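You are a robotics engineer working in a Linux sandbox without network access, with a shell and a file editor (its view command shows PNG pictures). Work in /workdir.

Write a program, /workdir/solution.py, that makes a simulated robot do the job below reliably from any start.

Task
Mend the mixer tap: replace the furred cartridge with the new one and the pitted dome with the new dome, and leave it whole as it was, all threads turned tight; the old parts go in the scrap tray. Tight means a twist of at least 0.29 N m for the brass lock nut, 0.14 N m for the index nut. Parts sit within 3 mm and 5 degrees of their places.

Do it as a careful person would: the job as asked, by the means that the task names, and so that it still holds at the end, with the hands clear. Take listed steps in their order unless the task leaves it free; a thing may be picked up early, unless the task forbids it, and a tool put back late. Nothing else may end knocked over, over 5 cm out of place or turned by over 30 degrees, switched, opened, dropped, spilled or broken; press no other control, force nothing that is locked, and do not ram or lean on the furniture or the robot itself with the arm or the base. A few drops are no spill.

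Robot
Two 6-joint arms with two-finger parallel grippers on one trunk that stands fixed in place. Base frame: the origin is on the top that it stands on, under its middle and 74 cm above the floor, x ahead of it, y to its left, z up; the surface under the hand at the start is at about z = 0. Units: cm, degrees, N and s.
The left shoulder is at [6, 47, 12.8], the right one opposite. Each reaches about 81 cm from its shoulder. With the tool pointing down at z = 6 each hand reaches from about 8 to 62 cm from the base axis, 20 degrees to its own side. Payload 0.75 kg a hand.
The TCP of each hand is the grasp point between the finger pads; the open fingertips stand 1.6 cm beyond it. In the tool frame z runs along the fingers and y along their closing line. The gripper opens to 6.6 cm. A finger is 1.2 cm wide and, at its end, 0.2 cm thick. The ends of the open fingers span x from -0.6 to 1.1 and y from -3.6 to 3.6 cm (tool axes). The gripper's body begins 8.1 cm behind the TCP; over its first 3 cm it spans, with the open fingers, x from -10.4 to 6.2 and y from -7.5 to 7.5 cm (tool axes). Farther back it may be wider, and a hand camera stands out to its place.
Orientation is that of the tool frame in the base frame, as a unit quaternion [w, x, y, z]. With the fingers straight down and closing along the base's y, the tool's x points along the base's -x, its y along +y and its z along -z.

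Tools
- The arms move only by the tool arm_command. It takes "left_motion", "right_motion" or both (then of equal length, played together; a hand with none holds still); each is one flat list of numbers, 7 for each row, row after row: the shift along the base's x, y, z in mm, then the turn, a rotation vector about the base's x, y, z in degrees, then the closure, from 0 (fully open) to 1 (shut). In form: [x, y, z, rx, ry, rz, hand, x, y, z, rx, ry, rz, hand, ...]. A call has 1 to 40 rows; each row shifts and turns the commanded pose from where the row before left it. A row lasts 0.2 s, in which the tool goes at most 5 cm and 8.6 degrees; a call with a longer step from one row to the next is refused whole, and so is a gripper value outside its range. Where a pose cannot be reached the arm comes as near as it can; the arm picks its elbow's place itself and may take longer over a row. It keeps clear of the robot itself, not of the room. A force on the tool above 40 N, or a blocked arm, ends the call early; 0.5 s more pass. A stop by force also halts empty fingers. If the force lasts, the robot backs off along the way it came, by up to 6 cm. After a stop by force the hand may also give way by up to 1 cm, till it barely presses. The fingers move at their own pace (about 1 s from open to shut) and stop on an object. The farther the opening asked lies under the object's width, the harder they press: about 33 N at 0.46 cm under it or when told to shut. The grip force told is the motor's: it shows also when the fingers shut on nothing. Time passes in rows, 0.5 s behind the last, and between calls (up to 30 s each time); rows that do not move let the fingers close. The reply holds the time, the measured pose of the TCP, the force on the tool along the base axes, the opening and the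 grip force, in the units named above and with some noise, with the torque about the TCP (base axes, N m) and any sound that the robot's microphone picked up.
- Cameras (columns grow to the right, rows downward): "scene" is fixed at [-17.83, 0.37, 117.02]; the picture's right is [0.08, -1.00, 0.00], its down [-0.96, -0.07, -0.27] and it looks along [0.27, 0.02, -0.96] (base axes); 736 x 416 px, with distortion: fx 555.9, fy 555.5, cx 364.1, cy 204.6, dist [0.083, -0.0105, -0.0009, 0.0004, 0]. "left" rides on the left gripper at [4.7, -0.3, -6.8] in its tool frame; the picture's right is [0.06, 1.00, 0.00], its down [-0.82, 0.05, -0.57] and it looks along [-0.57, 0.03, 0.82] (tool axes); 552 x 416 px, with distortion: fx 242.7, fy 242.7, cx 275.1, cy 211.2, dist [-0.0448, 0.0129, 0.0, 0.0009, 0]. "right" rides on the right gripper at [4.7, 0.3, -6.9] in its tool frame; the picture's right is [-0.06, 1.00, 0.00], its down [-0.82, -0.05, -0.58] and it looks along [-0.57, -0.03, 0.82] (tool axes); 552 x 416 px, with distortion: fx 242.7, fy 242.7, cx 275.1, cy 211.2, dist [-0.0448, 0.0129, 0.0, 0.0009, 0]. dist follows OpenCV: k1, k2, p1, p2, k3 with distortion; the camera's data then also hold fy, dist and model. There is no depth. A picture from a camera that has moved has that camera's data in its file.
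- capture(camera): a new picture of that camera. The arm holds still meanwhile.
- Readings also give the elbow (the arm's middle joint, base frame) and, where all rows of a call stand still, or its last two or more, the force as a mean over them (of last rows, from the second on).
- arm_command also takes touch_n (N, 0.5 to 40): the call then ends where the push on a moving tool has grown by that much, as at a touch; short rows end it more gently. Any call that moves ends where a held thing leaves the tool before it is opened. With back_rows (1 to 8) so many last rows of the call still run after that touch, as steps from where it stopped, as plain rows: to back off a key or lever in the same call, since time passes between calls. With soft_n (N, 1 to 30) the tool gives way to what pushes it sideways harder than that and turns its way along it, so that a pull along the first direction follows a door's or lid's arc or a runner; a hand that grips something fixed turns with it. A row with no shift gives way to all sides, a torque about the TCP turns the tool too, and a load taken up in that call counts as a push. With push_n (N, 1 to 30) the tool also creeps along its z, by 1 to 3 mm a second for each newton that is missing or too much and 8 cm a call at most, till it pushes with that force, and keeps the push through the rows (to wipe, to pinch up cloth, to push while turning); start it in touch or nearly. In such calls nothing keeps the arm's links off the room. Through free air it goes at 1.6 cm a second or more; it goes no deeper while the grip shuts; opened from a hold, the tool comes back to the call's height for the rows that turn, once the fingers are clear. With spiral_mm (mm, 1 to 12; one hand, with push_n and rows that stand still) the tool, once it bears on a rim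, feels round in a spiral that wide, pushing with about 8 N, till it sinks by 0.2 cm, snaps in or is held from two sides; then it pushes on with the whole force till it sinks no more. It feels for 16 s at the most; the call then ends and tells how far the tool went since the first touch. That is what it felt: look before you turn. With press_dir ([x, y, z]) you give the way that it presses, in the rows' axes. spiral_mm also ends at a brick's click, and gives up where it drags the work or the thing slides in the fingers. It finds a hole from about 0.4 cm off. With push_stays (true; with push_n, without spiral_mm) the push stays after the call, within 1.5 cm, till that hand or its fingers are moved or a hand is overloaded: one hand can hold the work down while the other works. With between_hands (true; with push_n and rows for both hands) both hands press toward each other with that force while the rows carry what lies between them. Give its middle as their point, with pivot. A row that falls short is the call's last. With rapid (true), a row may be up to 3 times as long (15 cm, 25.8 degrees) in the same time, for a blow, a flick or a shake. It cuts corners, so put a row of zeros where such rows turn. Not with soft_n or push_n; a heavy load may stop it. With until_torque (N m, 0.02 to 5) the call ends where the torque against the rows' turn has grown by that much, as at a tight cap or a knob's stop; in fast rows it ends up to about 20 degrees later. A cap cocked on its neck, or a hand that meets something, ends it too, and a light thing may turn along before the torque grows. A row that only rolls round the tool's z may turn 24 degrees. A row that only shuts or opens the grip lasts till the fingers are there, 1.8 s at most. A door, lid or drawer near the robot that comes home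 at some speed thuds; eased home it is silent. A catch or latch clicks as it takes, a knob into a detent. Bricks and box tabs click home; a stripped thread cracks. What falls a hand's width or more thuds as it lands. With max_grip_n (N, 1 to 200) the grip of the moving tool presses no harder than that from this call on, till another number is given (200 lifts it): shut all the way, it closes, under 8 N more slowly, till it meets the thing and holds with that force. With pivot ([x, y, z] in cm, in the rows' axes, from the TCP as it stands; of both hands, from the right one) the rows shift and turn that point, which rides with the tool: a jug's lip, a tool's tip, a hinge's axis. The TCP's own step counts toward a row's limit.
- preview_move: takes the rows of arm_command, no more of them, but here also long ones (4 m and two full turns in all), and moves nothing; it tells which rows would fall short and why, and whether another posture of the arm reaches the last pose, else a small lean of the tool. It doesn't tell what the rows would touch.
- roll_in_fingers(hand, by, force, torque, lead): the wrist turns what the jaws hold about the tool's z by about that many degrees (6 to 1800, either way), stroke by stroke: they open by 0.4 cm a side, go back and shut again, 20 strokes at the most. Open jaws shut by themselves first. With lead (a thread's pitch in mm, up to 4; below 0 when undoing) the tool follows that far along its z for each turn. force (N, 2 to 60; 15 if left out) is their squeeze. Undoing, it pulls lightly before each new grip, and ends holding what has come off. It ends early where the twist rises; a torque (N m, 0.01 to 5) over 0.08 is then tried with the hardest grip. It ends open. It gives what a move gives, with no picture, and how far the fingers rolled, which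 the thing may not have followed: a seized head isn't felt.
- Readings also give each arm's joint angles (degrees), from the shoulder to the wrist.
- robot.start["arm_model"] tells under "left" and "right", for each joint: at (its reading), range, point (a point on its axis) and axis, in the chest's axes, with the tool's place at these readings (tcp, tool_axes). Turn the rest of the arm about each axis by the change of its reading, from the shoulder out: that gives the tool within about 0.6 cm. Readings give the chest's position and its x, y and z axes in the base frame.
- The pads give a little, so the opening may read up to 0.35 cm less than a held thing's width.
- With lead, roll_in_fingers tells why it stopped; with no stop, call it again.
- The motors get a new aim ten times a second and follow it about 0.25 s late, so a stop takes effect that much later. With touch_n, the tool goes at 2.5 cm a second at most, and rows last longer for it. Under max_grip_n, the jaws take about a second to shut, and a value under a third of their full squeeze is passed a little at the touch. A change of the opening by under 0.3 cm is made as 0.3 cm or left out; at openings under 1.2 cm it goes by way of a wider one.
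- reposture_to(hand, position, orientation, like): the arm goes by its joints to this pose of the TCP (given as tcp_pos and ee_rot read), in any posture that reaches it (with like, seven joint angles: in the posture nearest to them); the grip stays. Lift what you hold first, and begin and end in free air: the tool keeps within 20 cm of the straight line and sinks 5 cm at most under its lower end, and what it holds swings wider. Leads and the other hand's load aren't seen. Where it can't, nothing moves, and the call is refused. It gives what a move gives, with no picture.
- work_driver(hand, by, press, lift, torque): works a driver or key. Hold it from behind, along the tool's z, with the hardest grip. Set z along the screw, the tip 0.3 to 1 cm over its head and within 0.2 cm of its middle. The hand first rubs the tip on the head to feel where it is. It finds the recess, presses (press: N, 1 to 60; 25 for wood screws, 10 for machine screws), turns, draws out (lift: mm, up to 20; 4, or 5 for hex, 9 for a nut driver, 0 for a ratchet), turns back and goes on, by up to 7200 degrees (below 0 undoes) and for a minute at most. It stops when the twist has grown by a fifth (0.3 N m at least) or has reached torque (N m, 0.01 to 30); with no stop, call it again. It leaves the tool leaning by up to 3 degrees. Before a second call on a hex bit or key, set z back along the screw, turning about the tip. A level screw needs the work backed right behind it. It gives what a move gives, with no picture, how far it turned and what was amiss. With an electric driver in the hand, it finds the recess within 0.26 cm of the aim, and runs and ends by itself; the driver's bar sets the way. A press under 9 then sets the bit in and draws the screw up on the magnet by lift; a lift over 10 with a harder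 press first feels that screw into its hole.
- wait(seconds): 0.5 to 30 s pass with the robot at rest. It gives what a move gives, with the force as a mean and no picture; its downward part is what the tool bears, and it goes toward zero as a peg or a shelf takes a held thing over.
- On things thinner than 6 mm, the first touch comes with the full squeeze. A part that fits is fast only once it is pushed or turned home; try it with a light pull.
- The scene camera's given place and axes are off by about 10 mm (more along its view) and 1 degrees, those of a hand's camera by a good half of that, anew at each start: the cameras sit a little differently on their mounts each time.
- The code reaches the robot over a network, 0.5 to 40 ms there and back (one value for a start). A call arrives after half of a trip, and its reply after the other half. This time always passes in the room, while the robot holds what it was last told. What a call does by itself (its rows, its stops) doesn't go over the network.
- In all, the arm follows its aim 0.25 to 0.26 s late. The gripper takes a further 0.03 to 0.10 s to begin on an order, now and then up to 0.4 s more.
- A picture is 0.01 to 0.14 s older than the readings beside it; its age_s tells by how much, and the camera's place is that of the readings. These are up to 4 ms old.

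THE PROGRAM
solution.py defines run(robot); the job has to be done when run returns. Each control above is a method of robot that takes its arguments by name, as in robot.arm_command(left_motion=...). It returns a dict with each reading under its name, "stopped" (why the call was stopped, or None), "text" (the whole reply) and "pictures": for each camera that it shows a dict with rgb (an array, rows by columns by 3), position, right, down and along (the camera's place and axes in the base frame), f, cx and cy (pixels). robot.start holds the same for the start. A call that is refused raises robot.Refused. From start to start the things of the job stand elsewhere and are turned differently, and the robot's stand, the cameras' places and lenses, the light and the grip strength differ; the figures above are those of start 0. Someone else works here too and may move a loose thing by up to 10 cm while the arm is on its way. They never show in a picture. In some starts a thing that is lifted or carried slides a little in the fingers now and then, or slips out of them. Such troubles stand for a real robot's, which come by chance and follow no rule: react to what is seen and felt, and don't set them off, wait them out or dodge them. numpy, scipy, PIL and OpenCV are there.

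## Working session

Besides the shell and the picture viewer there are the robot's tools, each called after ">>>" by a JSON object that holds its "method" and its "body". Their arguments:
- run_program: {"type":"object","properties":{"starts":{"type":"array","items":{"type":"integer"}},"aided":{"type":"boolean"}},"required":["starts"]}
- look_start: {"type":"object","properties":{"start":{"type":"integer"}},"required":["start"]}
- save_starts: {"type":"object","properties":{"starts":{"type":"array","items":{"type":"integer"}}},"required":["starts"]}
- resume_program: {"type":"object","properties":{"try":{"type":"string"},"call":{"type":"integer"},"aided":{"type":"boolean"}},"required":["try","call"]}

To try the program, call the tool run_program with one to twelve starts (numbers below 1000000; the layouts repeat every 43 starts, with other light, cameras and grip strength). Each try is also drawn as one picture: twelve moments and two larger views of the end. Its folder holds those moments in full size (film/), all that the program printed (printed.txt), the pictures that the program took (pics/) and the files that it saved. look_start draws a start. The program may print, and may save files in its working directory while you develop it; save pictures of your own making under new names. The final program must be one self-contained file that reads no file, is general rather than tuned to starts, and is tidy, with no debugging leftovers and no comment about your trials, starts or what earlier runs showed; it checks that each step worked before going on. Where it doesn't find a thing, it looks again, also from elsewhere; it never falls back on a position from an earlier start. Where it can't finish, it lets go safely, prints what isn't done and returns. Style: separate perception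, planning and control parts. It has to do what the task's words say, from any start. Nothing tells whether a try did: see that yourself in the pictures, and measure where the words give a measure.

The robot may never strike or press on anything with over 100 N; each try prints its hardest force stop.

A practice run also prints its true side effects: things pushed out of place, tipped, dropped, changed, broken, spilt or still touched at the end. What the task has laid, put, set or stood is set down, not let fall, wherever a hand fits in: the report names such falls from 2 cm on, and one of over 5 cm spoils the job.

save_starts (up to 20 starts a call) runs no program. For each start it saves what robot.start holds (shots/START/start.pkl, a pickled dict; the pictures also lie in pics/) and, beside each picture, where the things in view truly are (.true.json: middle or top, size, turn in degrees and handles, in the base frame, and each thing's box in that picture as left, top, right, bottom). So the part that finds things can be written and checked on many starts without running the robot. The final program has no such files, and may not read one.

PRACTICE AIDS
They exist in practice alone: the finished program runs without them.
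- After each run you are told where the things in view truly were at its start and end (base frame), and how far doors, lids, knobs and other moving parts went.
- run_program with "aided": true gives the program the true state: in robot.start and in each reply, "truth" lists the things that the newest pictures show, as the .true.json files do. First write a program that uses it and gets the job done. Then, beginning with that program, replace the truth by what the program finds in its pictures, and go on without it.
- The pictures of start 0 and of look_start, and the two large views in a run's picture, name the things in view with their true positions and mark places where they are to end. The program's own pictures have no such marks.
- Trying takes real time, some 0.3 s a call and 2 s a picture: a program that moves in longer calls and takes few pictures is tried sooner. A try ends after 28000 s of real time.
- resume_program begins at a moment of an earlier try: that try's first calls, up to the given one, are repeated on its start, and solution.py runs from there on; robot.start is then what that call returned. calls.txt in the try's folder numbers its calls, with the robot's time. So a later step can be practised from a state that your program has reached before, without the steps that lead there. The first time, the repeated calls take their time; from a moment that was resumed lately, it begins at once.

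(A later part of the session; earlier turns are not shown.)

```bash
cd /workdir/dev && cat p3_arm.py p4_hand.py
```

```text
# ======================================================================================
# Control
# ======================================================================================


class Arm:
    """Moves one arm in the calibrated frame.

    A joint follows its aim only outside a window of friction and sag. The arm keeps track of
    the aim, learns the edges of each window, and aims past the goal by the edge it moves on.
    """

    WINDOWS = [[-0.3, -1.7, -1.1, -0.12, -0.25, -0.4], [0.25, -0.5, 0.1, 0.12, 0.1, 0.35]]
    DOUBT = np.array([0.8, 1.5, 1.5, 0.8, 1.0, 1.0])  # how far the true edges may lie from those
    GIVE = np.array([0.18, 0.18, 0.17, 2.0, 2.0, 2.0])  # degrees for each N m
    ROWS_PER_CALL, ROLL_PER_ROW = 40, 23.5

    def __init__(self, robot, side, model):
        self.robot, self.side, self.model, self.chain = robot, side, model, model.chain
        self.edges = np.array(self.WINDOWS)
        self.held, self.heard = None, []
        self._read(robot.start)
        self.closure = float(np.clip(1 - self.width / MAX_OPENING, 0, 1))
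        self.aim, self.anchored = self.q + self.edges.mean(0), False

    # --- readings ---

    def _read(self, reply):
        self.heard += [sound for line in reply["text"].splitlines() if line.startswith("heard:")
                       for sound in line[6:].replace(",", " ").split()]
        self.q = self.chain.joints_in(reply)
        self.width = reply[self.side + "_grip_width"]
        self.force = np.array(reply[self.side + "_wrist_force"])
        self.torque = np.array(reply[self.side + "_wrist_torque"])

    @property
    def pose(self):
        return self.model.tool(self.q)

    @property
    def stretched(self):
        """A nearly straight arm takes longer to follow its aim, and is stiffer."""
        return self.aim[2] < 50

    @property
    def twist(self):
        """The torque that the hand exerts about its own axis, joint friction included."""
        return float(-self.torque @ self.chain.forward(self.q).R[:, 2])

    def steady_twist(self):
        readings = [self.twist]
        for _ in range(2):
            self.rest(1)
            readings.append(self.twist)
        return float(np.mean(readings))

    def _call(self, name, **arguments):
        try:
            reply = getattr(self.robot, name)(**arguments)
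        except self.robot.Refused as refusal:
            self.aim, self.anchored = self.q + self.edges.mean(0), False
            raise Trouble(f"the robot refused a move ({refusal})") from None
        self._read(reply)
        stopped = reply["stopped"] or "commanded pose is now" in reply["text"] or "out of reach" in reply["text"]
        if stopped:  # the robot has dropped its aim
            self.aim, self.anchored = self.q.copy(), False
        if self.held is not None and self.width < self.held - 0.45:
            self.held = None
            raise Trouble("the part left the fingers")
        if stopped and "robot's body" in reply["text"]:
            raise Barred("the hand came too near the mast")
        if stopped:
            raise Stopped("the arm was stopped on its way")

    def _send(self, rows, **options):
        for first in range(0, len(rows), self.ROWS_PER_CALL):
            motion = [float(v) for row in rows[first:first + self.ROWS_PER_CALL] for v in (*row, self.closure)]
            self._call("arm_command", **{self.side + "_motion": motion}, **options)

    def _follow(self, aims):
        """Lead the aim through these joint angles, one row each where the row limits allow."""
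        rows, q, pose = [], self.aim, self.chain.forward(self.aim)
        for aim in aims:
            end = self.chain.forward(aim)
            length = max(np.linalg.norm(end.p - pose.p) / 4.5, np.linalg.norm(rotvec_of(end.R @ pose.R.T)) / 8.2)
            for joints in np.linspace(q, aim, int(length) + 2)[1:]:
                step = self.chain.forward(joints)
                rows.append(np.r_[(step.p - pose.p) * 10, rotvec_of(step.R @ pose.R.T)])
                pose = step
            q = aim
        self.aim = np.array(q)
        self._send(rows + [np.zeros(6)] * (2 if self.stretched else 0))

    def anchor(self):
        """In free air: give the robot an absolute aim, so that it is known exactly again."""
        self.edges = np.array(self.WINDOWS)
        self.edges[:, 1] += 0.03 * (45 - np.linalg.norm((self.pose.p - self.chain.shoulder)[:2]))
        aim = self.q + self.edges.mean(0)
        aim[2] = max(aim[2], Chain.STRAIGHT_ELBOW)
        pose = self.chain.forward(aim)
        x, y, z, w = Rotation.from_matrix(pose.R).as_quat().tolist()
        self.aim, self.anchored = aim, True
        self._call("reposture_to", hand=self.side, position=(pose.p - self.chain.shifted).tolist(),
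                   orientation=[w, x, y, z], like=np.insert(aim * self.chain.signs, 2, 0.0).tolist())

    # --- moves ---

    def travel(self, path):
        """Run through these joint readings, each joint aimed on the edge that it moves on."""
        lag, last, aims = self.aim - self.q, self.q, []
        ways = np.zeros(6)
        for q in path:
            moving = np.abs(q - last) > 0.04
            if not aims:
                moving &= np.abs(path[min(2, len(path) - 1)] - last) > 0.07
            ways = np.where(moving, np.sign(q - last), ways)
            lag = np.where(moving, np.where(ways > 0, self.edges[1], self.edges[0]), lag)
            if not aims:
                aims.append(last + lag)
            last = np.where(moving, q, last)
            aims.append(last + lag)
        before = self.q
        self._follow(aims)
        self._learn(ways, self.q - before)

    def _learn(self, ways, moved):
        if min(self.q[2], self.aim[2]) < Chain.BENT_ELBOW - 4:  # there the joints part from the aim for other reasons
            return
        lag = self.aim - self.q
        for joint in np.flatnonzero(ways):
            side = int(ways[joint] > 0)
            change = np.clip(lag[joint] - self.edges[side, joint], -0.8, 0.8)
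            if abs(moved[joint]) > 0.1 or change * ways[joint] > 0:
                self.edges[side, joint] += 0.7 * change
            if abs(moved[joint]) > 4 and joint in (1, 2):
                self.edges[1 - side, joint] += 0.5 * change
        self.edges = self.WINDOWS + np.clip(self.edges - self.WINDOWS, -self.DOUBT, self.DOUBT)

    def glide(self, goal, step=3.0):
        """Move the tool to `goal` along a straight line, `step` cm to a row."""
        path = self.model.line(self.q, goal, step)
        if path is None:
            raise Trouble("a pose is out of reach")
        try:
            self.travel(path)
        except Barred:  # step away from the mast, or the next move would be barred as well
            self.press(level(heading(self.pose.p - MAST_PLACE)) * 1.5)
            raise

    def error(self, goal, point=(0, 0, 0)):
        return goal.to_world(point) - self.pose.to_world(point)

    def settle(self, goal, point=(0, 0, 0), within=0.04):
        """Bring a point of the tool to where it is at `goal`; the last bit with the wrist alone.

        Friction makes the joints move in jerks, so the longer it takes, the more is let pass."""
        for slack in np.maximum(1.0, np.linspace(0.4, 3.4, 21)):
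            error = self.error(goal, point)
            aside, lean = np.linalg.norm(error[:2]), np.linalg.norm(rotvec_of(goal.R @ self.pose.R.T)[:2])
            if aside > max(0.3, within * slack) or abs(error[2]) > 0.25 * slack or lean > 1.2 * slack:
                self.glide(goal, step=1.0)
            elif aside > within * slack:
                self.nudge(error, point)
            else:
                return
        raise Trouble("the hand doesn't come to its place")

    def nudge(self, shift, point=(0, 0, 0)):
        """Shift a point of the tool sideways by a little, with the two light wrist joints."""
        pose, points, axes = self.chain.links(self.q + self.model.offsets)
        jacobian = np.cross(axes[3:5], pose.to_world(point) - points[3:5])[:, :2].T
        q = self.q.copy()
        q[3:5] += np.clip(np.degrees(np.linalg.lstsq(jacobian, shift[:2], rcond=None)[0]), -1.5, 1.5)
        self.travel([q])

    def lean(self, goal, force):
        """Aim at `goal` while the tool also presses down with about `force` (below 0: pulls up)."""
        q = self.chain.inverse(goal, self.q + self.model.offsets)
        if q is None:
            raise Trouble("a pose is out of reach")
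        pose, points, axes = self.chain.links(q)
        torques = np.cross(axes, (pose.p - points) / 100) @ (-UP * force)
        q -= self.model.offsets
        way = np.clip((q - self.q) / 0.1 + torques / 2, -1, 1)
        lag = self.edges.mean(0) + way * (self.edges[1] - self.edges[0]) / 2
        self.anchored = False
        self._follow([(self.aim + q + lag + self.GIVE * torques) / 2, q + lag + self.GIVE * torques])

    def slide(self, goal, limit, step=0.3, until=None):
        """Go straight down or up to `goal` with at most `limit` N, or `until` that sound; returns the shortfall."""
        way = np.sign(goal.p[2] - self.pose.p[2])
        force = 0.0
        for _ in range(80):
            z, before = self.pose.p[2], self.q
            left = (goal.p[2] - z) * way
            if left < 0.05 or until in self.heard:
                break
            ahead = min(step, left)
            try:
                self.lean(Pose(at_height(goal.p, z + way * ahead), goal.R), -way * force)
            except Stopped:
                break
            gone = (self.pose.p[2] - z) * way
            if gone < 0.15 * ahead + 0.01 and (-way * self.force[2] - 3.0 > limit or force > 1.6 * limit):
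                break
            if force == 0 and gone > 0.8 * ahead:
                self._learn(np.sign(self.q - before) * (np.abs(self.q - before) > 0.15), self.q - before)
            elif gone > ahead + 0.3:
                force = 0.0
            else:
                force = max(0.0, force + np.clip(3.0 * (1 - gone / ahead), -8.0, 0.25 * limit + 0.5))
        return (goal.p[2] - self.pose.p[2]) * way

    def relax(self):
        """Stop pressing or pulling; a stop by the robot does that just as well."""
        with suppress(Stopped):
            self._follow([(self.aim + self.q + self.edges.mean(0)) / 2, self.q + self.edges.mean(0)])

    def press(self, shift):
        """Move the aim itself, which sets the force on whatever the tool bears against."""
        pose, rows = self.chain.forward(self.aim), int(np.linalg.norm(shift) / 0.25) + 1
        aims = [self.aim]
        for k in range(1, rows + 1):
            aims.append(self.chain.inverse(pose.shifted(np.asarray(shift) * k / rows), aims[-1]))
            if aims[-1] is None:
                raise Trouble("a pose is out of reach")
        self.anchored = False
        self._follow(aims[1:])

    def roll(self, angle):
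        """Turn about the tool's own axis; positive is clockwise as the hand sees it."""
        rows = int(np.ceil(abs(angle) / self.ROLL_PER_ROW))
        axis = self.chain.forward(self.aim).R[:, 2]
        self.aim = self.aim + np.r_[np.zeros(5), angle]
        self._send([np.r_[0, 0, 0, axis * angle / rows]] * rows)

    def rest(self, rows=3):
        self._send([np.zeros(6)] * rows)

    def open(self, width=MAX_OPENING):
        self.held, self.closure = None, float(np.clip(1 - width / MAX_OPENING, 0, 1))
        self.rest(1)

    def close(self, force):
        """Shut the fingers on a thing; returns its width."""
        self.held, self.closure = None, 1.0
        self._send([np.zeros(6)], max_grip_n=force)
        return self.width


class Hand(Arm):
    """An arm with its camera: it looks, carries parts, and works on the tap."""

    GRIP_FORCE = 30.0
    HOVER = 3.5
    STROKE = 235.0
    SURE, LIKELY = 0.28, 0.18

    def __init__(self, robot, side, bench):
        super().__init__(robot, side, ArmModel(robot.start, side))
        self.bench, self.calibration = bench, Calibration(self.model)
        self.calibrated = False
        self.part, self.hold = None, None

    # --- looking ---

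    def picture(self):
        self.rest(2)
        return self.robot.capture(camera=self.side)["pictures"][self.side]["rgb"]

    def look(self, past_load=True):
        rgb = self.picture()
        covered = finger_shadows(self.model.lens, self.model.mount(), self.width)
        if self.part and past_load:
            points = self.model.mount().to_local(surface(self.part.shape, self.hold) * [1.1, 1.1, 1])
            covered.append(cv2.convexHull(self.model.lens.project(points).astype(np.float32))[:, 0])
        view = View(rgb, self.model.lens, self.model.camera(self.q), covered, self.q)
        if self.calibrated and past_load and view.camera.p[2] > 20:
            self.bench.note(view)
        return view

    def look_at(self, target, turned=0.0, height=None):
        """A picture of `target`, the camera `turned` from outward: from above, or aslant from this height."""
        obstacles = self.bench.hazards(target) if height else self.bench.obstacles()
        sides = [0.0]
        if self.part:  # look past the held part, on a side that it leaves free
            across = surface(self.part.shape, self.hold)[:, 1]
            sides = [side for side in (14.0, -14.0) if side * (across.max() + across.min()) > -14.0]
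        pose = viewpoint(self.model, obstacles, target, heading(target - self.chain.shoulder) + turned,
                         20 if height else 0, height or max(self.carry_height, 24.0), sides)
        if pose is None or self.way_to(pose) is None:
            return None
        self.go(pose)
        return self.look()

    def look_round(self, target, turns, height=None):
        return list(filter(None, (self.look_at(target, turned, height) for turned in turns)))

    def measure(self, part, near, reach):
        """The pose of a part that stands on the level of `near`, in a new picture; or None."""
        sightings = find(self.look(), part.shape, near, reach, count=3, guesses=[near])
        return sightings[0].pose if sightings[0].score > self.LIKELY else None

    def see_on_tap(self, part):
        """The pose of the tap's topmost part, or None. One picture will do only where the part shows
        near its seat and is expected there; else it is seen from three sides."""
        seat, rise, views = self.bench.seat(part, self.tap), Bench.MOST_PROUD + 0.5, []
        for turned in (None, 70, -70):
            if turned is not None:
                self.go(self.over_tap(max(self.pose.p[2], self.bench.top + 2.6), self.outward + turned))
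            views.append(self.look())
            if self.bench.proud < 1.0:
                sighting = find_on_tap(views[-1], part.shape, seat, rise)
                if sighting.score > self.SURE and sighting.pose.p[2] < part.seat + 0.8:
                    return sighting.pose
        sighting = find_leaning(views, part.shape, seat, rise)
        return sighting.pose if sighting.score > self.SURE else None
< truncated lines 320-350 >
...ne:
                self.go(pose)
                views.append(self.look())
        return views

    def calibrate(self, guess, spread, shape, height):
        """Calibrate the arm on the tap, whose topmost part has this shape; returns the pictures, or None."""
        fit = self.calibration
        fit.marks, self.model.errors[:6] = [], 0.0
        fit.expect_tap(guess, spread, 10.0)
        views = self._views_of_tap([(14, 30, 0, 20), (9, 29, 0, 5), (5, 29, 45, 0), (5, 29, -45, 0)])
        fit.fit_tap(views, shape, height, reach=6.0, screws=0)
        if len(fit.marks) < 2:
            return None
        if LEVER in self.bench.mounted and self.bench.tap is None:
            lever = spin(views, LEVER.shape, standing(at_height(self.tap, LEVER.seat)))
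            fit.expect_tap(standing(self.tap, heading(lever.R[:, 0]) - SPOUT_HEADING), spread, 10.0)
        fit.fit_tap(views, shape, height, reach=2.0, screws=14)
        fit.fit_tap(views, shape, height, reach=1.5, screws=6)
        views += self._views_of_tap([(1, 25, -110, 0), (0, 25, -55, 0), (0, 25, 0, 0), (0, 25, 55, 0), (1, 25, 110, 0),
                                     (12, 24.5, 0, 25)])
        for reach, screws in ((1.5, 9), (0.8, 3)):
            fit.fit_tap(views, shape, height, reach, screws)
        self.calibrated = fit.quality() >= 14
        return views if self.calibrated else None

    @property
    def tap(self):
        """The foot of the tap's axis, as this hand has measured it."""
        return self.calibration.tap_pose().p

    @property
    def outward(self):
        """The heading from the shoulder to the tap."""
        return heading(self.tap - self.chain.shoulder)

    # --- moving about ---

    @property
    def foot(self):
        """The held part's foot."""
        return self.pose.to_world(self.hold.p)

    @property
    def carry_height(self):
        return self.bench.top + 1.6 + (np.linalg.norm(self.hold.p) if self.part else 1.6)

    def way_to(self, goal):
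        return route(self.model, self.q, goal, self.carry_height, self.width, self.bench.obstacles())

    def go(self, goal):
        """Rise, make up for any height that is still missing, cross, and come down to `goal`."""
        vias = self.way_to(goal)
        if vias is None:
            raise Trouble("a pose is out of reach")
        for pose, step in ((vias[0], 2.0), *((via, 3.0) for via in vias), (goal, 1.5)):
            if self.astray(pose):
                self.glide(pose, step)
            if not self.anchored:
                self.anchor()

    def astray(self, pose):
        return np.linalg.norm(self.error(pose)) > 0.4 or np.linalg.norm(rotvec_of(pose.R @ self.pose.R.T)) > 2

    def retreat(self):
        if not self.anchored and self.pose.p[2] > self.carry_height:
            self.anchor()
        self.go(rest_pose(self.model))

    def placing(self, place, rise=0.0):
        """The pose of the hand at which the held part is so far above `place`."""
        return place.shifted(UP * rise) @ self.hold.inverse()

    # --- picking up and setting down ---

    def grip(self, part, place, grasp):
        """Come down on the part at `place`, aiming by the camera if it stands, and shut the fingers."""
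        self.open(part.opening)
        self.go(self.hover_over(grasp))
        floor = place.p[2]
        for _ in range(0 if leans(place) else 3):
            seen = self.measure(part, Pose(at_height(place.p, floor), place.R), 3.0)
            if seen is None or np.linalg.norm((seen.p - place.p)[:2]) > 1.8 or seen.R[:, 0] @ place.R[:, 0] < 0.98:
                raise Trouble(f"the {part.name} is not where it was")
            shift, place = seen.p - place.p, seen
            grasp = grasp.shifted(shift)
            if np.linalg.norm(shift[:2]) < 0.25:
                break
            self.settle(self.hover_over(grasp), within=0.08)
        self._come_down(part, place, grasp)
        self.shut_on(part, 0.93 * part.shape.height if by_ends(self.hold) else part.width)

    def grip_on_tap(self, part, yaw):
        """Grip the tap's topmost part, with this yaw unless it leans; returns its pose, or None if it isn't there."""
        self.open(part.opening)
        self.go(self.over_tap(max(part.seat + part.grip + 3.0, self.bench.top + 2.0), yaw))
        place = self.see_on_tap(part)
        if place is None:
            return None
        if leans(place):
            grasp = leaning_grasp(self.model, part, place)
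        else:
            rise = place.p[2] - part.seat
            grasp = self.on_axis(part.seat + part.grip + (rise if rise > 0.25 else 0.0), yaw)
            place = standing(grasp.p - UP * part.grip, heading(place.R[:, 0]))
        if np.linalg.norm(rotvec_of(grasp.R @ self.pose.R.T)) > 10:
            self.go(self.hover_over(grasp))
        self._come_down(part, place, grasp)
        if self.close(self.GRIP_FORCE) < 1.0:
            self.rise_from(part)
            return None
        self.check_grip(part, part.width)
        return place

    def _come_down(self, part, place, grasp):
        self.settle(self.hover_over(grasp), within=0.08)
        if self.slide(grasp, 4.0, step=0.7) > 0.5:
            raise Trouble(f"something is in the way of the fingers at the {part.name}")
        self.settle(grasp, within=0.06)
        self.hold = self.pose.inverse() @ place

    def hover_over(self, grasp):
        poses = [grasp.shifted(UP * rise) for rise in (self.HOVER, 3.0, 2.5, 2.0)]
        return next(filter(self.model.at_ease, poses), poses[-1])

    def shut_on(self, part, width):
        self.close(self.GRIP_FORCE)
        self.check_grip(part, width)

    def check_grip(self, part, width):
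        if abs(self.width - width) > 0.3:
            raise Trouble(f"the fingers don't hold the {part.name}")
        self.held = self.width

    def carry(self, part):
        """The gripped part is free: lift it a little and see how it sits."""
        self.part = part
        self.bench.loose.pop(part, None)
        self.bench.fallen.discard(part)
        if part in self.bench.mounted:
            self.bench.take_off(part)
            rise = self.bench.top + 0.8 - self.foot[2]
        else:
            rise = 4.0
        self.glide(self.model.reaching(self.pose.shifted(UP * max(rise, 0.3)), bend=0.0) or self.pose, step=0.6)
        self.inspect()

    def release(self, width):
        self.relax()
        self.part = None
        self.open(min(width, MAX_OPENING))

    def let_go(self):
        """Lower whatever the fingers hold until it rests, and open them."""
        if self.held:
            self.slide(self.pose.shifted(-UP * (self.foot[2] + 1.0 if self.part else 2.0)), 3.0, step=0.4)
        self.release(max(self.width + 1.2, 4.0))

    def set_down(self, place):
        """Lower the held part until it rests at `place`, let go and see that it stands."""
        part, bench = self.part, self.bench
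        self.go(self.placing(place, 3.5))
        self.inspect()
        self.settle(self.placing(place, 1.2), self.hold.p, within=0.12)
        self.slide(self.placing(place, -1.0), 3.0, step=0.2)
        if self.foot[2] - place.p[2] > 1.6:
            raise Trouble(f"the {part.name} meets something before it stands")
        place = bench.loose[part] = Pose(at_height(self.foot, place.p[2]), place.R)
        bench.fallen.add(part)
        self.release(self.width + (0.7 if by_ends(self.hold) else 1.2))
        self.glide(self.pose.shifted((-self.pose.R[:, 2] if by_ends(self.hold) else UP) * self.HOVER), step=0.8)
        if not leans(place):
            seen = self.measure(part, place, 2.0)
            if seen is None:
                raise Trouble(f"the {part.name} doesn't stand where it was put")
            bench.loose[part] = Pose(at_height(seen.p, place.p[2]), seen.R)
            bench.fallen.discard(part)

    def turn_over(self, place, first, last):
        """Turn over the lever, which lies on its back: roll the hand till the bar hangs down, stand the bar on its
        tip, and swing the hub down about that, so that it swivels between the pads."""
        swing = lever_swing(place, last)
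        self.grip(LEVER, place, first)
        self.glide(first.shifted(UP * (LEVER_LENGTH + 2.0)), step=1.0)
        self.glide(swing[0].shifted(UP * 2.0), step=1.0)
        self.slide(swing[0].shifted(-UP), 3.0)
        for pose in swing[1:]:
            self.lean(pose, 4.0)
        self.slide(self.pose.shifted(-UP), 3.0)
        self.release(LEVER.opening)
        self.glide(self.pose.shifted(UP * self.HOVER), step=0.8)

    # --- working on the tap ---

    def on_axis(self, z, yaw):
        return hand_pose(at_height(self.tap, z), yaw)

    def over_tap(self, z, yaw):
        pose = self.model.reaching(self.on_axis(z, yaw))
        if pose is None:
            raise Trouble("the tap is out of reach")
        return pose

    def stroke_yaw(self, way):
        """The yaw from which a full stroke can be turned: `way` is 1 to tighten and -1 to undo."""
        return self.outward + way * self.STROKE / 2

    def rises(self, travel, force):
        """Pull the gripped part straight up; returns whether it comes along by `travel`."""
        return self.slide(self.pose.shifted(UP * travel), force, step=0.35) < 0.3

    def _grip_again(self, part, z, way):
        """Let go of the nut, turn back for a new stroke and grip it at the height z."""
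        self.release(part.width + 1.1)
        goal = self.on_axis(z, self.stroke_yaw(way))
        self.roll(self.model.joints_for(goal)[5] - self.q[5])
        self.settle(goal, within=0.06)
        self.shut_on(part, part.width)

    def unscrew(self, part):
        """Undo the gripped nut under a steady light pull, so that it rises as soon as it is free."""
        thread = THREADS[part]
        for stroke in range(1, int(thread.turns * 360 / self.STROKE) + 7):
            free = self.pose.p[2] + 0.25
            self.lean(self.pose.shifted(UP * (0.2 if self.stretched else 0.35)), -4.0)
            for _ in range(5):
                if self.pose.p[2] < free:
                    self.roll(-self.STROKE / 5)
            self.press(UP * 0.3)
            if self.pose.p[2] > free and self.rises(0.9, 7.0):
                return
            risen = min(stroke * self.STROKE / 360, thread.turns) * thread.pitch
            self._grip_again(part, part.seat + part.grip + risen, -1)
        raise Trouble(f"the {part.name} doesn't come off its thread")

    def lower_onto_tap(self, attitude):
        """Lower the held part along the tap's axis until it rests, feeling round where it catches."""
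        def over(offset, z):
            return self.placing(Pose(at_height(self.tap + offset, z), attitude))

        fitting = FITTINGS[self.part]
        force = fitting.force if abs(upright_pitch(self.hold)) < 12 else min(fitting.force, 8.0)
        above = over(0, max(fitting.entry, self.bench.top) + 1.3)
        self.go(self.model.reaching(above) or above)
        start = max(fitting.entry, self.bench.top) + 0.5
        offsets = [0, 0] + [level(a) * r for r, step in ((0.15, 90), (0.3, 60)) for a in range(0, 360, step)]
        for offset in offsets:
            if not self.inspect() or self.hold.inverse().p[2] < self.part.grip - 0.7:
                raise Trouble(f"the {self.part.name} doesn't sit right in the fingers")
            for z in sorted({min(start, max(self.foot[2], fitting.entry + 0.5)), fitting.entry + 0.5}, reverse=True):
                if self.model.joints_for(over(offset, z)) is not None:
                    self.settle(over(offset, z), self.hold.p, within=0.04 if z < fitting.entry + 0.6 else 0.15)
            self.slide(over(offset, fitting.entry - 0.8), min(force, 6.0), step=0.2)
            if self.foot[2] < fitting.entry - 0.2:
                self.slide(over(0, self.part.seat - 0.5), force, step=0.3)
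                if self.foot[2] < fitting.deep and np.linalg.norm((self.foot - self.tap)[:2]) < 0.7:
                    return
            self.slide(over(offset, fitting.entry + 0.5), 25.0, step=0.4)
        raise Trouble(f"the {self.part.name} doesn't go onto the tap")

    def _tighten(self, thread, running, step):
        """One stroke. Returns how far it turned and, once the nut is tight, the twist beyond the `running` one."""
        turned, firm = 0.0, []
        while turned < self.STROKE - 1:
            angle = min(3.0 if firm else step, self.STROKE - turned)
            self.roll(angle)
            turned += angle
            if self.twist - np.median(running) < 0.65 * thread.tight:
                firm = []
                running.append(self.twist)
                continue
            firm.append(self.steady_twist() - np.median(running))
            slipping = len(firm) >= 6 and np.mean(firm[-3:]) < np.mean(firm[-6:-3]) + 0.005
            if firm[-1] > 1.6 * thread.tight or (slipping and np.mean(firm[-4:]) > 1.15 * thread.tight):
                return turned, max(firm)
        return turned, None

    def screw_on(self, part):
        """Turn the gripped nut, which rests on its thread, till it proves tight in two grips; returns the twist."""
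        thread, total, running, was_tight = THREADS[part], 0.0, [0.1] * 3, False
        while total < (thread.turns + 4) * 360:
            self.lean(self.pose, 1.5)
            early = total + self.STROKE < 0.66 * thread.turns * 360
            turned, twist = self._tighten(thread, running, 3.0 if was_tight else 40.0 if early else 10.0)
            total += turned
            if twist:
                self.roll(-1.0)
            if twist and was_tight and turned < 45:
                self.release(part.opening)
                if total < 0.55 * thread.turns * 360:
                    raise Trouble(f"the {part.name} jams on its thread")
                return twist
            was_tight = bool(twist)
            self._grip_again(part, part.seat + part.grip + 0.15, 1)
        raise Trouble(f"the {part.name} doesn't get tight")

    def rise_from(self, part):
        """Take the open fingers straight up from the tap's topmost part."""
        self.open(part.opening)
        above = Pose(at_height(self.pose.p, part.seat + self.bench.proud + part.grip + 3.0), self.pose.R)
        self.glide(self.model.reaching(above) or above, step=0.8)

    def push_home(self, part):
        """Press on a face of the tap's topmost part with both fingertips, till it snaps in or goes no farther."""
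        near = np.linalg.norm((self.pose.p - self.tap)[:2]) < 3 and abs(self.q[5]) < 150
        yaw = yaw_of(self.pose) if near else self.outward
        seated = self.on_axis(part.seat + PUSHES[part].face + 1.6, yaw)
        above = seated.shifted(UP * (self.bench.proud + 1.5))
        self.go(above.shifted(UP * 0.5))
        self.open(PUSHES[part].opening)
        self.settle(above, within=0.06)
        self.slide(seated.shifted(-UP * 0.6), 28.0, step=0.25, until="snap")
        self.relax()
        self.glide(self.pose.shifted(UP * 2.0), step=0.8)
        self.bench.proud = 0.0
```

```bash
cd /workdir/dev && sed -n 68,125p p2_plan.py; echo ......; sed -n 66,104p p4_hand.py
```

```text
    def note(self, view):
        near = np.linalg.norm(self.cells - view.camera.p, axis=2) < 3.2 * view.camera.p[2]
        self.seen |= near & (view.sees(self.cells) > 0.9)
        self.bare |= near & (view.shows("wood", self.cells) > 0.6)
        self.white |= near & (view.shows("white", self.cells) > 0.5)

    def seat(self, part, axis=None):
        return standing(at_height(self.tap.p if axis is None else axis, part.seat), self.lever_heading)

    def put_on(self, part, foot):
        self.mounted.append(part)
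        self.proud = float(np.clip(foot - part.seat, 0.0, self.MOST_PROUD))

    def take_off(self, part):
        self.mounted.remove(part)
        self.proud = 0.0

    def lose(self, part, point):
        self.loose[part] = standing(self.ground(point))
        self.fallen.add(part)

    @property
    def top(self):
        tops = [part.seat + part.shape.height + (1.0 if part is LEVER else 0.0) for part in self.mounted]
        return max([TAP_BODY.height] + tops) + self.proud

    def fixtures(self):
        spout = self.tap @ standing((0, 0, 0), SPOUT_HEADING)
        board = slab(self.tap, *np.outer(BOARD_HALF, [-1, 1]), BOARD_HEIGHT)
        hoses = slab(self.tap, (4.5, 12), (-4.5, 4.5), 1.5)
        return np.vstack([board, hoses, slab(spout, (0, 12.3), (-1.7, 1.7), 11.0), surface(TAP_BODY, self.tap), MAST])

    def things(self, without=None):
        points = [self.fixtures()]
        points += [surface(part.shape, self.seat(part)) for part in self.mounted if part is not without]
        points += [surface(part.shape, pose) for part, pose in self.loose.items() if part is not without]
        if LEVER in self.mounted:  # the hand rises straight up, so it must not get under the bar
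            points += [surface(LEVER.shape, self.seat(LEVER).shifted(-UP * z)) for z in (3, 6, 9)]
        if self.tray is not None:
            side = np.linspace(-TRAY_HALF, TRAY_HALF, 18)
            points += [(self.tray @ standing((0, 0, 0), yaw)).to_world([(TRAY_HALF, y, TRAY_RIM) for y in side])
                       for yaw in (0, 90, 180, 270)]
        return np.vstack(points)

    def covered(self):
        """The cells that are covered by anything but the known things."""
        known = cKDTree(self.things()[:, :2]).query(self.cells[..., :2])[0] < 2.2
        return self.seen & ~self.bare & ~known & ~self.in_tray(self.cells)

    def find_easel(self):
        """Outline the leaflet's easel, a large white thing. It is hollow, with the top showing under it,
        so the outline is made convex and takes in the white specks near it. The back wall is marked with it."""
        ahead = self.cells[..., 0]
        white = self.covered() & self.white & (ahead > 5)
        self.easel = opened(closed(white, 5), 7)
        for patch in patches(self.easel & (ahead < 62)):
            self.easel |= convex(patch | (white & (ahead < 62) & grown(patch, 21)))

......
                if sighting.score > self.SURE and sighting.pose.p[2] < part.seat + 0.8:
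                    return sighting.pose
        sighting = find_leaning(views, part.shape, seat, rise)
        return sighting.pose if sighting.score > self.SURE else None

    def inspect(self):
        """Measure how the held part sits in the fingers; returns whether it shows there."""
        closing = self.pose.R[:, 1]
        ahead = unit(np.cross(closing, UP))
        frame = Pose(self.pose.p, np.c_[ahead, closing, np.cross(ahead, closing)])
        view = self.look(past_load=False)
        view.camera = frame.inverse() @ view.camera
        sighting = find_held(view, self.part.shape, frame.inverse() @ self.pose @ self.hold)
        if sighting.score > self.SURE:
            self.hold = self.pose.inverse() @ frame @ sighting.pose
        return sighting.score > self.SURE

    # --- calibrating ---

    def wake(self):
        """Open the hand at a safe height and find out how its camera sits."""
        self.anchor()
        self.open()
        for pose in survey_poses(self.model)[-2:] + [rest_pose(self.model)]:
            self.glide(pose)
            if self.calibration.fit_fingers(self.picture(), self.width) > 0.6:
                return
        raise Trouble("the fingers don't show in the hand's camera")

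    def _views_of_tap(self, stations):
        views = []
        for back, z, turned, pitch in stations:
            point = at_height(self.tap, z) - level(self.outward) * back
            pose = self.model.reaching(hand_pose(point, self.outward + turned, pitch))
            if pose is not None:
                self.go(pose)
                views.append(self.look())
        return views
```

```bash
cd /workdir/dev && cat p5_job.py
```

```text
# ======================================================================================
# The job
# ======================================================================================


class Job:
    TRIES = 7

    def __init__(self, robot):
        self.robot, self.bench = robot, Bench()
        self.right, self.left = Hand(robot, "right", self.bench), Hand(robot, "left", self.bench)
        self.hand = self.right

    @property
    def other_hand(self):
        return self.left if self.hand is self.right else self.right

    def steps(self):
        return [("finding the tap", self.survey),
                ("taking off the index nut", lambda: self.remove(INDEX_NUT)),
                ("taking off the lever", lambda: self.remove(LEVER)),
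                ("scrapping the pitted dome", lambda: self.discard(OLD_DOME)),
                ("taking off the lock nut", lambda: self.remove(LOCK_NUT)),
                ("scrapping the furred cartridge", lambda: self.discard(OLD_CARTRIDGE)),
                ("fitting the new cartridge", lambda: self.install(NEW_CARTRIDGE)),
                ("tightening the lock nut", lambda: self.install(LOCK_NUT)),
                ("fitting the new dome", lambda: self.install(NEW_DOME)),
                ("fitting the lever", lambda: self.install(LEVER)),
                ("tightening the index nut", lambda: self.install(INDEX_NUT)),
                ("checking the scrap tray", self.check_scrap)]

    # --- finding things ---

    def survey(self):
        bench, hand = self.bench, self.right
        if abs(self.left.pose.p[1]) < 38:
            self.left.retreat()
        hand.wake()
        views = []
        for pose in survey_poses(hand.model):
            hand.glide(pose)
            views.append(hand.look())
        middle = standing((28, 0, OLD_DOME.seat))
        domes = [seen for view in views for seen in find(view, OLD_DOME.shape, middle, 24.0, 3.0, count=3)]
        for dome in sorted(domes, key=lambda seen: -seen.score)[:4]:
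            close_views = hand.calibrate(standing(at_height(dome.pose.p, 0)), 20.0, INDEX_NUT.shape, INDEX_NUT.seat)
            if close_views:
                break
        else:
            raise Trouble("the tap is not to be seen")
        views += close_views
        self.square_up(views)
        bench.tap = hand.calibration.tap_pose()
        lever = spin(close_views, LEVER.shape, standing(at_height(hand.tap, LEVER.seat)))
        lever = refine(close_views, LEVER.shape, lever, lever, [0.05, 0.05, 0.1, 0, 0, 5])
        bench.lever_heading = heading(lever.R[:, 0])
        for view in views:
            bench.note(view)
        bench.tray = find_tray(views, hand.chain.shoulder + [20, 17, 0], 32.0)
        for part in (NEW_CARTRIDGE, NEW_DOME):
            place = most_seen([self.candidates(view, part) for view in views])
            if place:
                bench.loose[part] = place
        bench.find_easel()
        for part in (NEW_CARTRIDGE, NEW_DOME):
            if part not in bench.loose:
                self.locate(part)

    def square_up(self, views):
        """Turn the calibrated frame so that the foot of the robot's mast lies where it belongs."""
        hand = self.right
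        for view in views:
            view.camera = hand.model.camera(view.joints)
        feet = [seen.pose.p for view in views for seen in find(view, MAST_FOOT, standing(MAST_PLACE), 4.0, 0.2, count=1)
                if seen.score > 0.2]
        if feet:
            foot = np.median(feet, 0)
            hand.calibration.swing(heading(MAST_PLACE - hand.chain.shoulder) - heading(foot - hand.chain.shoulder))
        for view in views:
            view.camera = hand.model.camera(view.joints)

    def candidates(self, view, part, near=None, reach=45.0):
        """Sightings of a loose part that don't coincide with anything else that is known."""
        others = cKDTree(self.bench.things(without=part)[:, :2])
        near = standing(self.bench.ground(self.bench.tap.p + [0, -15, 0] if near is None else near))
        return [seen for seen in find(view, part.shape, near, reach, 0.2)
                if seen.score > Hand.SURE and others.query(seen.pose.p[:2])[0] > 0.5 * part.shape.radius]

    def wider_views(self):
        hand = self.hand
        for pose in survey_poses(hand.model):
            hand.go(pose)
            yield hand.look()
        for turned, side in itertools.product((0, 70, -70), range(0, 360, 90)):
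            yield hand.look_at(self.bench.tap.p + level(side + 45) * 13, turned)
        picture = self.robot.capture(camera="scene")["pictures"]["scene"]
        yield View(picture["rgb"], Lens(picture), given_pose(picture))

    def confirm(self, part, near, reach):
        for turned in (0, 70, -70):
            view = self.hand.look_at(near, turned)
            for seen in self.candidates(view, part, near, reach) if view else ():
                return seen.pose
        return None

    def seek_standing(self, part, last):
        """The pose of a part that stands near `last` or anywhere else; or None."""
        place = self.confirm(part, last.p, 14.0) if last else None
        for view in filter(None, self.wider_views()) if place is None else ():
            for seen in self.candidates(view, part)[:2]:
                place = self.confirm(part, seen.pose.p, 4.0)
                if place:
                    return place
        return place

    def covered_spots(self, part, last):
        """Spots that used to be vacant and are not now: first those around `last`, then farther out."""
        bench, tried = self.bench, []
        near = bench.ground(middle_of(part, last) if last else bench.tap.p)
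        for middle in [near] + [near + level(side) * 18 for side in range(0, 360, 90)]:
            views, vacant = self.hand.look_round(middle, (0, 70, -70)), bench.vacant(part, middle)
            spots = find_covered(views, vacant, part.shape) if views and len(vacant) else []
            for spot in sorted(map(bench.ground, spots), key=lambda spot: np.linalg.norm(spot - near))[:4]:
                if all(np.linalg.norm(spot - other) > 1.5 for other in tried):
                    tried.append(spot)
                    yield spot
        place = self.seek_standing(part, last)
        if place:
            yield bench.ground(place.p)

    def seek_fallen(self, part, last):
        """The pose of a part that may have come to rest any way up, from close views; or None."""
        for spot in self.covered_spots(part, last):
            views = self.hand.look_round(spot, (-100, 0, 100), part.shape.height + 6.0)
            place = find_fallen(views, part.shape, spot) if len(views) > 1 else None
            if place and self.bench.room_for(part, middle_of(part, place)) > 0.9:
                return place
        return None

    def locate(self, part):
        """Where the loose part is now; what one hand doesn't see, the other one looks for."""
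        last = self.bench.loose.get(part)
        ways = [self.seek_fallen] if part in self.bench.fallen else [self.seek_standing, self.seek_fallen]
        searches = list(itertools.product((self.hand, self.other_hand), ways))
        if last is None:  # a part that hasn't been seen yet is more likely hidden than fallen
            searches.sort(key=lambda search: ways.index(search[1]))
        for hand, seek in searches:
            self.use(hand)
            place = seek(part, last)
            if place:
                self.bench.loose[part] = place
                return place
        raise Trouble(f"the {part.name} is not to be seen")

    def locate_tray(self):
        """Find the tray anew; what stands in it has moved with it."""
        bench, last = self.bench, self.bench.tray
        inside = [part for part, pose in bench.loose.items() if bench.in_tray(pose.p)]
        views = self.hand.look_round(last.p, (30, -30)) if last else []
        tray = find_tray(views, last.p, 20.0) if views else None
        wider = filter(None, self.wider_views())
        while tray is None:
            views.append(next(wider, None))
            if views[-1] is None:
                raise Trouble("the scrap tray is not to be seen")
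            tray = find_tray(views, self.right.chain.shoulder + [20, 17, 0], 36.0)
        bench.tray = tray
        for part in inside:
            bench.loose[part] = bench.loose[part].shifted(tray.p - last.p)

    # --- moving parts ---

    def use(self, hand):
        """Work with this hand from now on, the other one out of its way."""
        if hand is not self.hand:
            self.hand.retreat()
            self.hand = hand
        if not hand.calibrated:
            hand.wake()
            top = self.bench.mounted[-1] if self.bench.mounted else None
            if not hand.calibrate(self.bench.tap, 0.3, top.shape if top else TAP_BODY, top.seat if top else 0.0):
                raise Trouble(f"the {hand.side} hand doesn't find the tap")
            hand.calibration.agree_with(self.bench.tap)

    def plan_pick(self, hand, part, place, tilting=False):
        """The best grasp of a loose part with which this hand can also bring it to the tap.

        With `tilting`, the hand may have to swing its fingers outward on the way up."""
        def reaches_tap(yaw, pitch):
            q = hand.model.joints_for(hand_pose(at_tap, yaw, pitch))
            return q is not None and abs(q[5]) < 160

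        outward = heading(self.bench.tap.p - hand.chain.shoulder)
        margin = level(outward) * (2.5 if hand is self.left else 0.0)
        at_tap = at_height(self.bench.tap.p + margin, self.bench.top + part.grip)
        pitches = (0, 10, -10, 20, -20, 30, -30, 40)
        if part is LEVER:
            attitudes = [(heading(place.R[:, 0]) + askew, pitch) for askew in (0, 25, -25, 155, -155)
                         for pitch in pitches if reaches_tap(self.bench.lever_heading + askew, pitch)]
        else:
            pitches = [pitch for pitch in pitches if reaches_tap(outward + (150 if pitch < 0 else 0), pitch)]
            attitudes = itertools.product(range(0, 360, 15), pitches)
        poses = [hand_pose(place.p + UP * part.grip, yaw, pitch) for yaw, pitch in attitudes]
        rise = hand.HOVER if tilting else self.bench.top + 1.0
        return choose_grasp(hand.model, self.bench.obstacles(part), poses, part.opening, rise)

    def tip_up(self, part, place):
        """Give the fallen part a quarter turn, or move it to where that can be done; returns False if it can't."""
        hand, obstacles = self.hand, self.bench.obstacles(part)
        grasps = tipping_grasps(hand.model, obstacles, part, place)
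        if grasps and part is LEVER:
            hand.turn_over(place, *grasps)
            return True
        grasp = (grasps[0] if grasps else fallen_grasp(hand.model, obstacles, part, place, MOVING)
                 or end_grasp(hand.model, obstacles, part, place))
        if grasp:
            hand.grip(part, place, grasp)
            hand.carry(part)
            self.park()
        return grasp is not None

    def stand_up(self, part):
        """Find the loose part and, if it has fallen over, stand it up; returns its pose."""
        for _ in range(self.TRIES):
            place = self.locate(part)
            if not leans(place):
                return place
            if not self.tip_up(part, place):
                if self.hand is self.left or np.linalg.norm(place.p - self.left.chain.shoulder) > 58:
                    break
                self.use(self.left)
        raise Cramped(f"the {part.name} has fallen over and can't be stood up")

    def hand_for(self, part, place):
        """The hand that is to take a standing part: the right one, unless the left has much more room."""
        right = self.plan_pick(self.right, part, place)
        left = None if right and right.room > 1.0 else self.plan_pick(self.left, part, place)
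        return self.left if left and (right is None or left.room > right.room + 0.7) else self.right

    def pick(self, part):
        """Find the loose part and take it."""
        self.use(self.right if part in self.bench.fallen else self.hand_for(part, self.bench.loose[part]))
        place = self.stand_up(part)
        hand = self.hand_for(part, place)
        if hand is not self.hand:
            self.use(hand)
            place = self.stand_up(part)
        grasps = (self.plan_pick(self.hand, part, place, tilting) for tilting in (False, True))
        grasp = next((grasp for grasp in grasps if grasp and grasp.room >= 0), None)
        if grasp is None:
            raise Cramped(f"the fingers can't get at the {part.name}")
        self.hand.grip(part, place, grasp.pose)
        self.hand.carry(part)

    def detach(self, part):
        """Take the topmost part off the tap; returns False if it isn't there."""
        self.use(self.right)
        hand = self.hand
        yaw = hand.outward
        if part in THREADS:
            yaw = hand.stroke_yaw(-1)
        elif part is LEVER:
            yaw = self.bench.lever_heading + (180 if abs(wrap(self.bench.lever_heading - yaw)) > 150 else 0)
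        place = hand.grip_on_tap(part, yaw)
        if place is None:
            self.bench.take_off(part)
            self.bench.lose(part, hand.tap)
            return False
        if part in THREADS and not leans(place):
            hand.unscrew(part)
        elif not hand.rises(max(1.5, TAP_BODY.height + 0.3 - hand.foot[2]), 10.0 if part in THREADS else 30.0):
            raise Trouble(f"the {part.name} doesn't come off")
        hand.carry(part)
        return True

    def fetch(self, part):
        """Take the part off the tap or from where it lies; parts that leave the hand no room there are moved away."""
        if part in self.bench.mounted and self.detach(part):
            return
        try:
            self.pick(part)
        except Cramped:
            for other in self.bench.neighbours(part):
                with suppress(Cramped):
                    self.persist(other, self.pick, self.park)
            self.pick(part)

    def plan_put(self, spot, turned=None, least_room=-np.inf, rise=3.5):
        """The roomiest pose of the held part on `spot`, with this heading if one is given; or None.

        A part that can't be brought upright yet is laid so that it can be tipped up next."""
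        hand, part, obstacles = self.hand, self.hand.part, self.bench.obstacles()
        places = resting_poses(part, hand.hold, spot, range(0, 360, 15) if turned is None else [turned])
        poses = [hand.placing(place) for place in places
                 if place.R[2, 2] > 0.5 or tipping_grasps(hand.model, obstacles, part, place)]
        grasp = choose_grasp(hand.model, obstacles, poses, min(MAX_OPENING, part.width + 1.2), rise)
        return grasp.pose @ hand.hold if grasp and grasp.room > least_room else None

    def park(self):
        """Set the held part down on a bare spot."""
        hand, part, unfit = self.hand, self.hand.part, []
        for _ in range(2 * self.TRIES):
            for spot in self.bench.parking_spots(part, hand.chain.shoulder, unfit):
                place = self.plan_put(spot.p, heading(spot.R[:, 0]) if part is LEVER else None, least_room=0.3)
                view = hand.look_at(spot.p) if place else None
                if view and spot_is_bare(view, part.shape, spot):
                    hand.set_down(place)
                    return
                unfit.append(spot.p)
        raise Trouble(f"there is no room to put the {part.name} down")

    def scrap(self):
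        """Set the held part down in the scrap tray."""
        bench, part = self.bench, self.hand.part
        self.locate_tray()
        place = self.plan_put(bench.tray_spot(part))
        if place is None:
            raise Trouble(f"the hand can't bring the {part.name} into the tray")
        self.hand.set_down(place)
        if not bench.in_tray(bench.loose[part].p, 0.7 * part.shape.radius):
            raise Trouble(f"the {part.name} is not in the tray")

    def scrapped(self, part):
        """Whether the part is seen in the scrap tray."""
        if part in self.bench.mounted:
            return False
        self.use(self.right)
        self.locate_tray()
        return self.bench.in_tray(middle_of(part, self.locate(part)))

    def mount(self, part):
        """Bring the held part onto the tap and make it fast."""
        hand, bench = self.hand, self.bench
        self.right.heard, self.left.heard = [], []
        place = self.plan_put(at_height(hand.tap, part.seat), bench.lever_heading if part is LEVER else None,
                              rise=FITTINGS[part].entry + 0.2 - part.seat)
        if place is None or leans(place):
            raise Trouble(f"the hand can't bring the {part.name} onto the tap")
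        hand.lower_onto_tap(place.R)
        bench.put_on(part, hand.foot[2])
        hand.release(part.opening)
        if part in THREADS:
            self.tighten(part)
        seated = self.sits(part)
        if part in PUSHES and not seated:
            self.use(self.right)
            self.hand.push_home(part)
            seated = self.sits(part)
        if not seated:
            raise Trouble(f"the {part.name} doesn't sit in its place")

    def tighten(self, part):
        """Grip the nut that rests on its thread squarely, and screw it on."""
        self.hand.rise_from(part)
        self.use(self.right)
        place = self.hand.grip_on_tap(part, self.hand.stroke_yaw(1))
        if place is None or leans(place) or place.p[2] > FITTINGS[part].deep + 0.3:
            raise Trouble(f"the {part.name} doesn't rest on its thread")
        twist = self.hand.screw_on(part)
        self.bench.proud = 0.0
        print(f"The {part.name} is tightened to about {twist:.2f} N m.")

    def sits(self, part):
        """Whether the part that has just been fitted is seen in its place; the lever must have snapped in, too."""
        hand, bench = self.hand, self.bench
        hand.rise_from(part)
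        seen = hand.see_on_tap(part)
        if seen is None or leans(seen):
            raise Trouble(f"the {part.name} doesn't stand upright on the tap")
        rise = seen.p[2] - part.seat
        bench.proud = rise if rise > 0.28 else 0.0
        if part is LEVER and abs(wrap(heading(seen.R[:, 0]) - bench.lever_heading)) > 3.0:
            raise Trouble("the lever doesn't point the way it did")
        return not bench.proud and (part is not LEVER or "snap" in hand.heard)

    # --- steps, each tried again after a mishap ---

    def remove(self, part):
        self.persist(part, self.fetch, self.park)

    def discard(self, part):
        self.persist(part, self.fetch, self.scrap, done=self.scrapped)

    def install(self, part):
        self.persist(part, self.fetch, lambda: self.mount(part))

    def check_scrap(self):
        for part in (OLD_DOME, OLD_CARTRIDGE):
            self.discard(part)

    def persist(self, part, take, finish, done=None):
        """Unless it is `done` with, `take` the part from wherever it is and `finish` with it."""
        for attempt in range(1, self.TRIES + 1):
            try:
                if attempt > 1:
                    self.free_hand()
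                if attempt > 2 and part in self.bench.loose:
                    self.bench.fallen.add(part)
                if not (done and done(part)):
                    take(part)
                    finish()
                return
            except Trouble as trouble:
                self.note_loss(part)
                if attempt == self.TRIES:
                    raise
                print(f"{str(trouble).capitalize()}; trying again.")

    def note_loss(self, part):
        """A part that has left the fingers is sought below them: on the tap, if that is there."""
        hand, bench = self.hand, self.bench
        if hand.part and not hand.held:
            if np.linalg.norm((hand.foot - hand.tap)[:2]) < 3:
                bench.put_on(hand.part, hand.foot[2])
            else:
                bench.lose(hand.part, hand.foot)
            hand.part = None
        if part in bench.mounted:
            bench.proud = Bench.MOST_PROUD

    def free_hand(self):
        """Put down what the hand holds, or let go of what it grips, and rise."""
        hand = self.hand
        if hand.part:
            self.park()
        else:
            hand.let_go()
        above = Pose(at_height(hand.pose.p, max(hand.pose.p[2], hand.carry_height)), hand.pose.R)
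        hand.go(hand.model.reaching(above) or above)

    def stand_clear(self):
        for move in (self.free_hand, self.hand.let_go, self.hand.retreat):
            try:
                move()
            except Trouble as trouble:
                print(f"In bringing the hand clear: {trouble}.")


def run(robot):
    job = Job(robot)
    steps = job.steps()
    try:
        while steps:
            steps[0][1]()
            steps.pop(0)
    except Exception as trouble:  # whatever it is, the hand must still let go safely
        print(f"Stopped: {trouble}. Not done: {', '.join(name for name, _ in steps)}.")
    job.stand_clear()
    if not steps:
        print("The tap is mended.")
```

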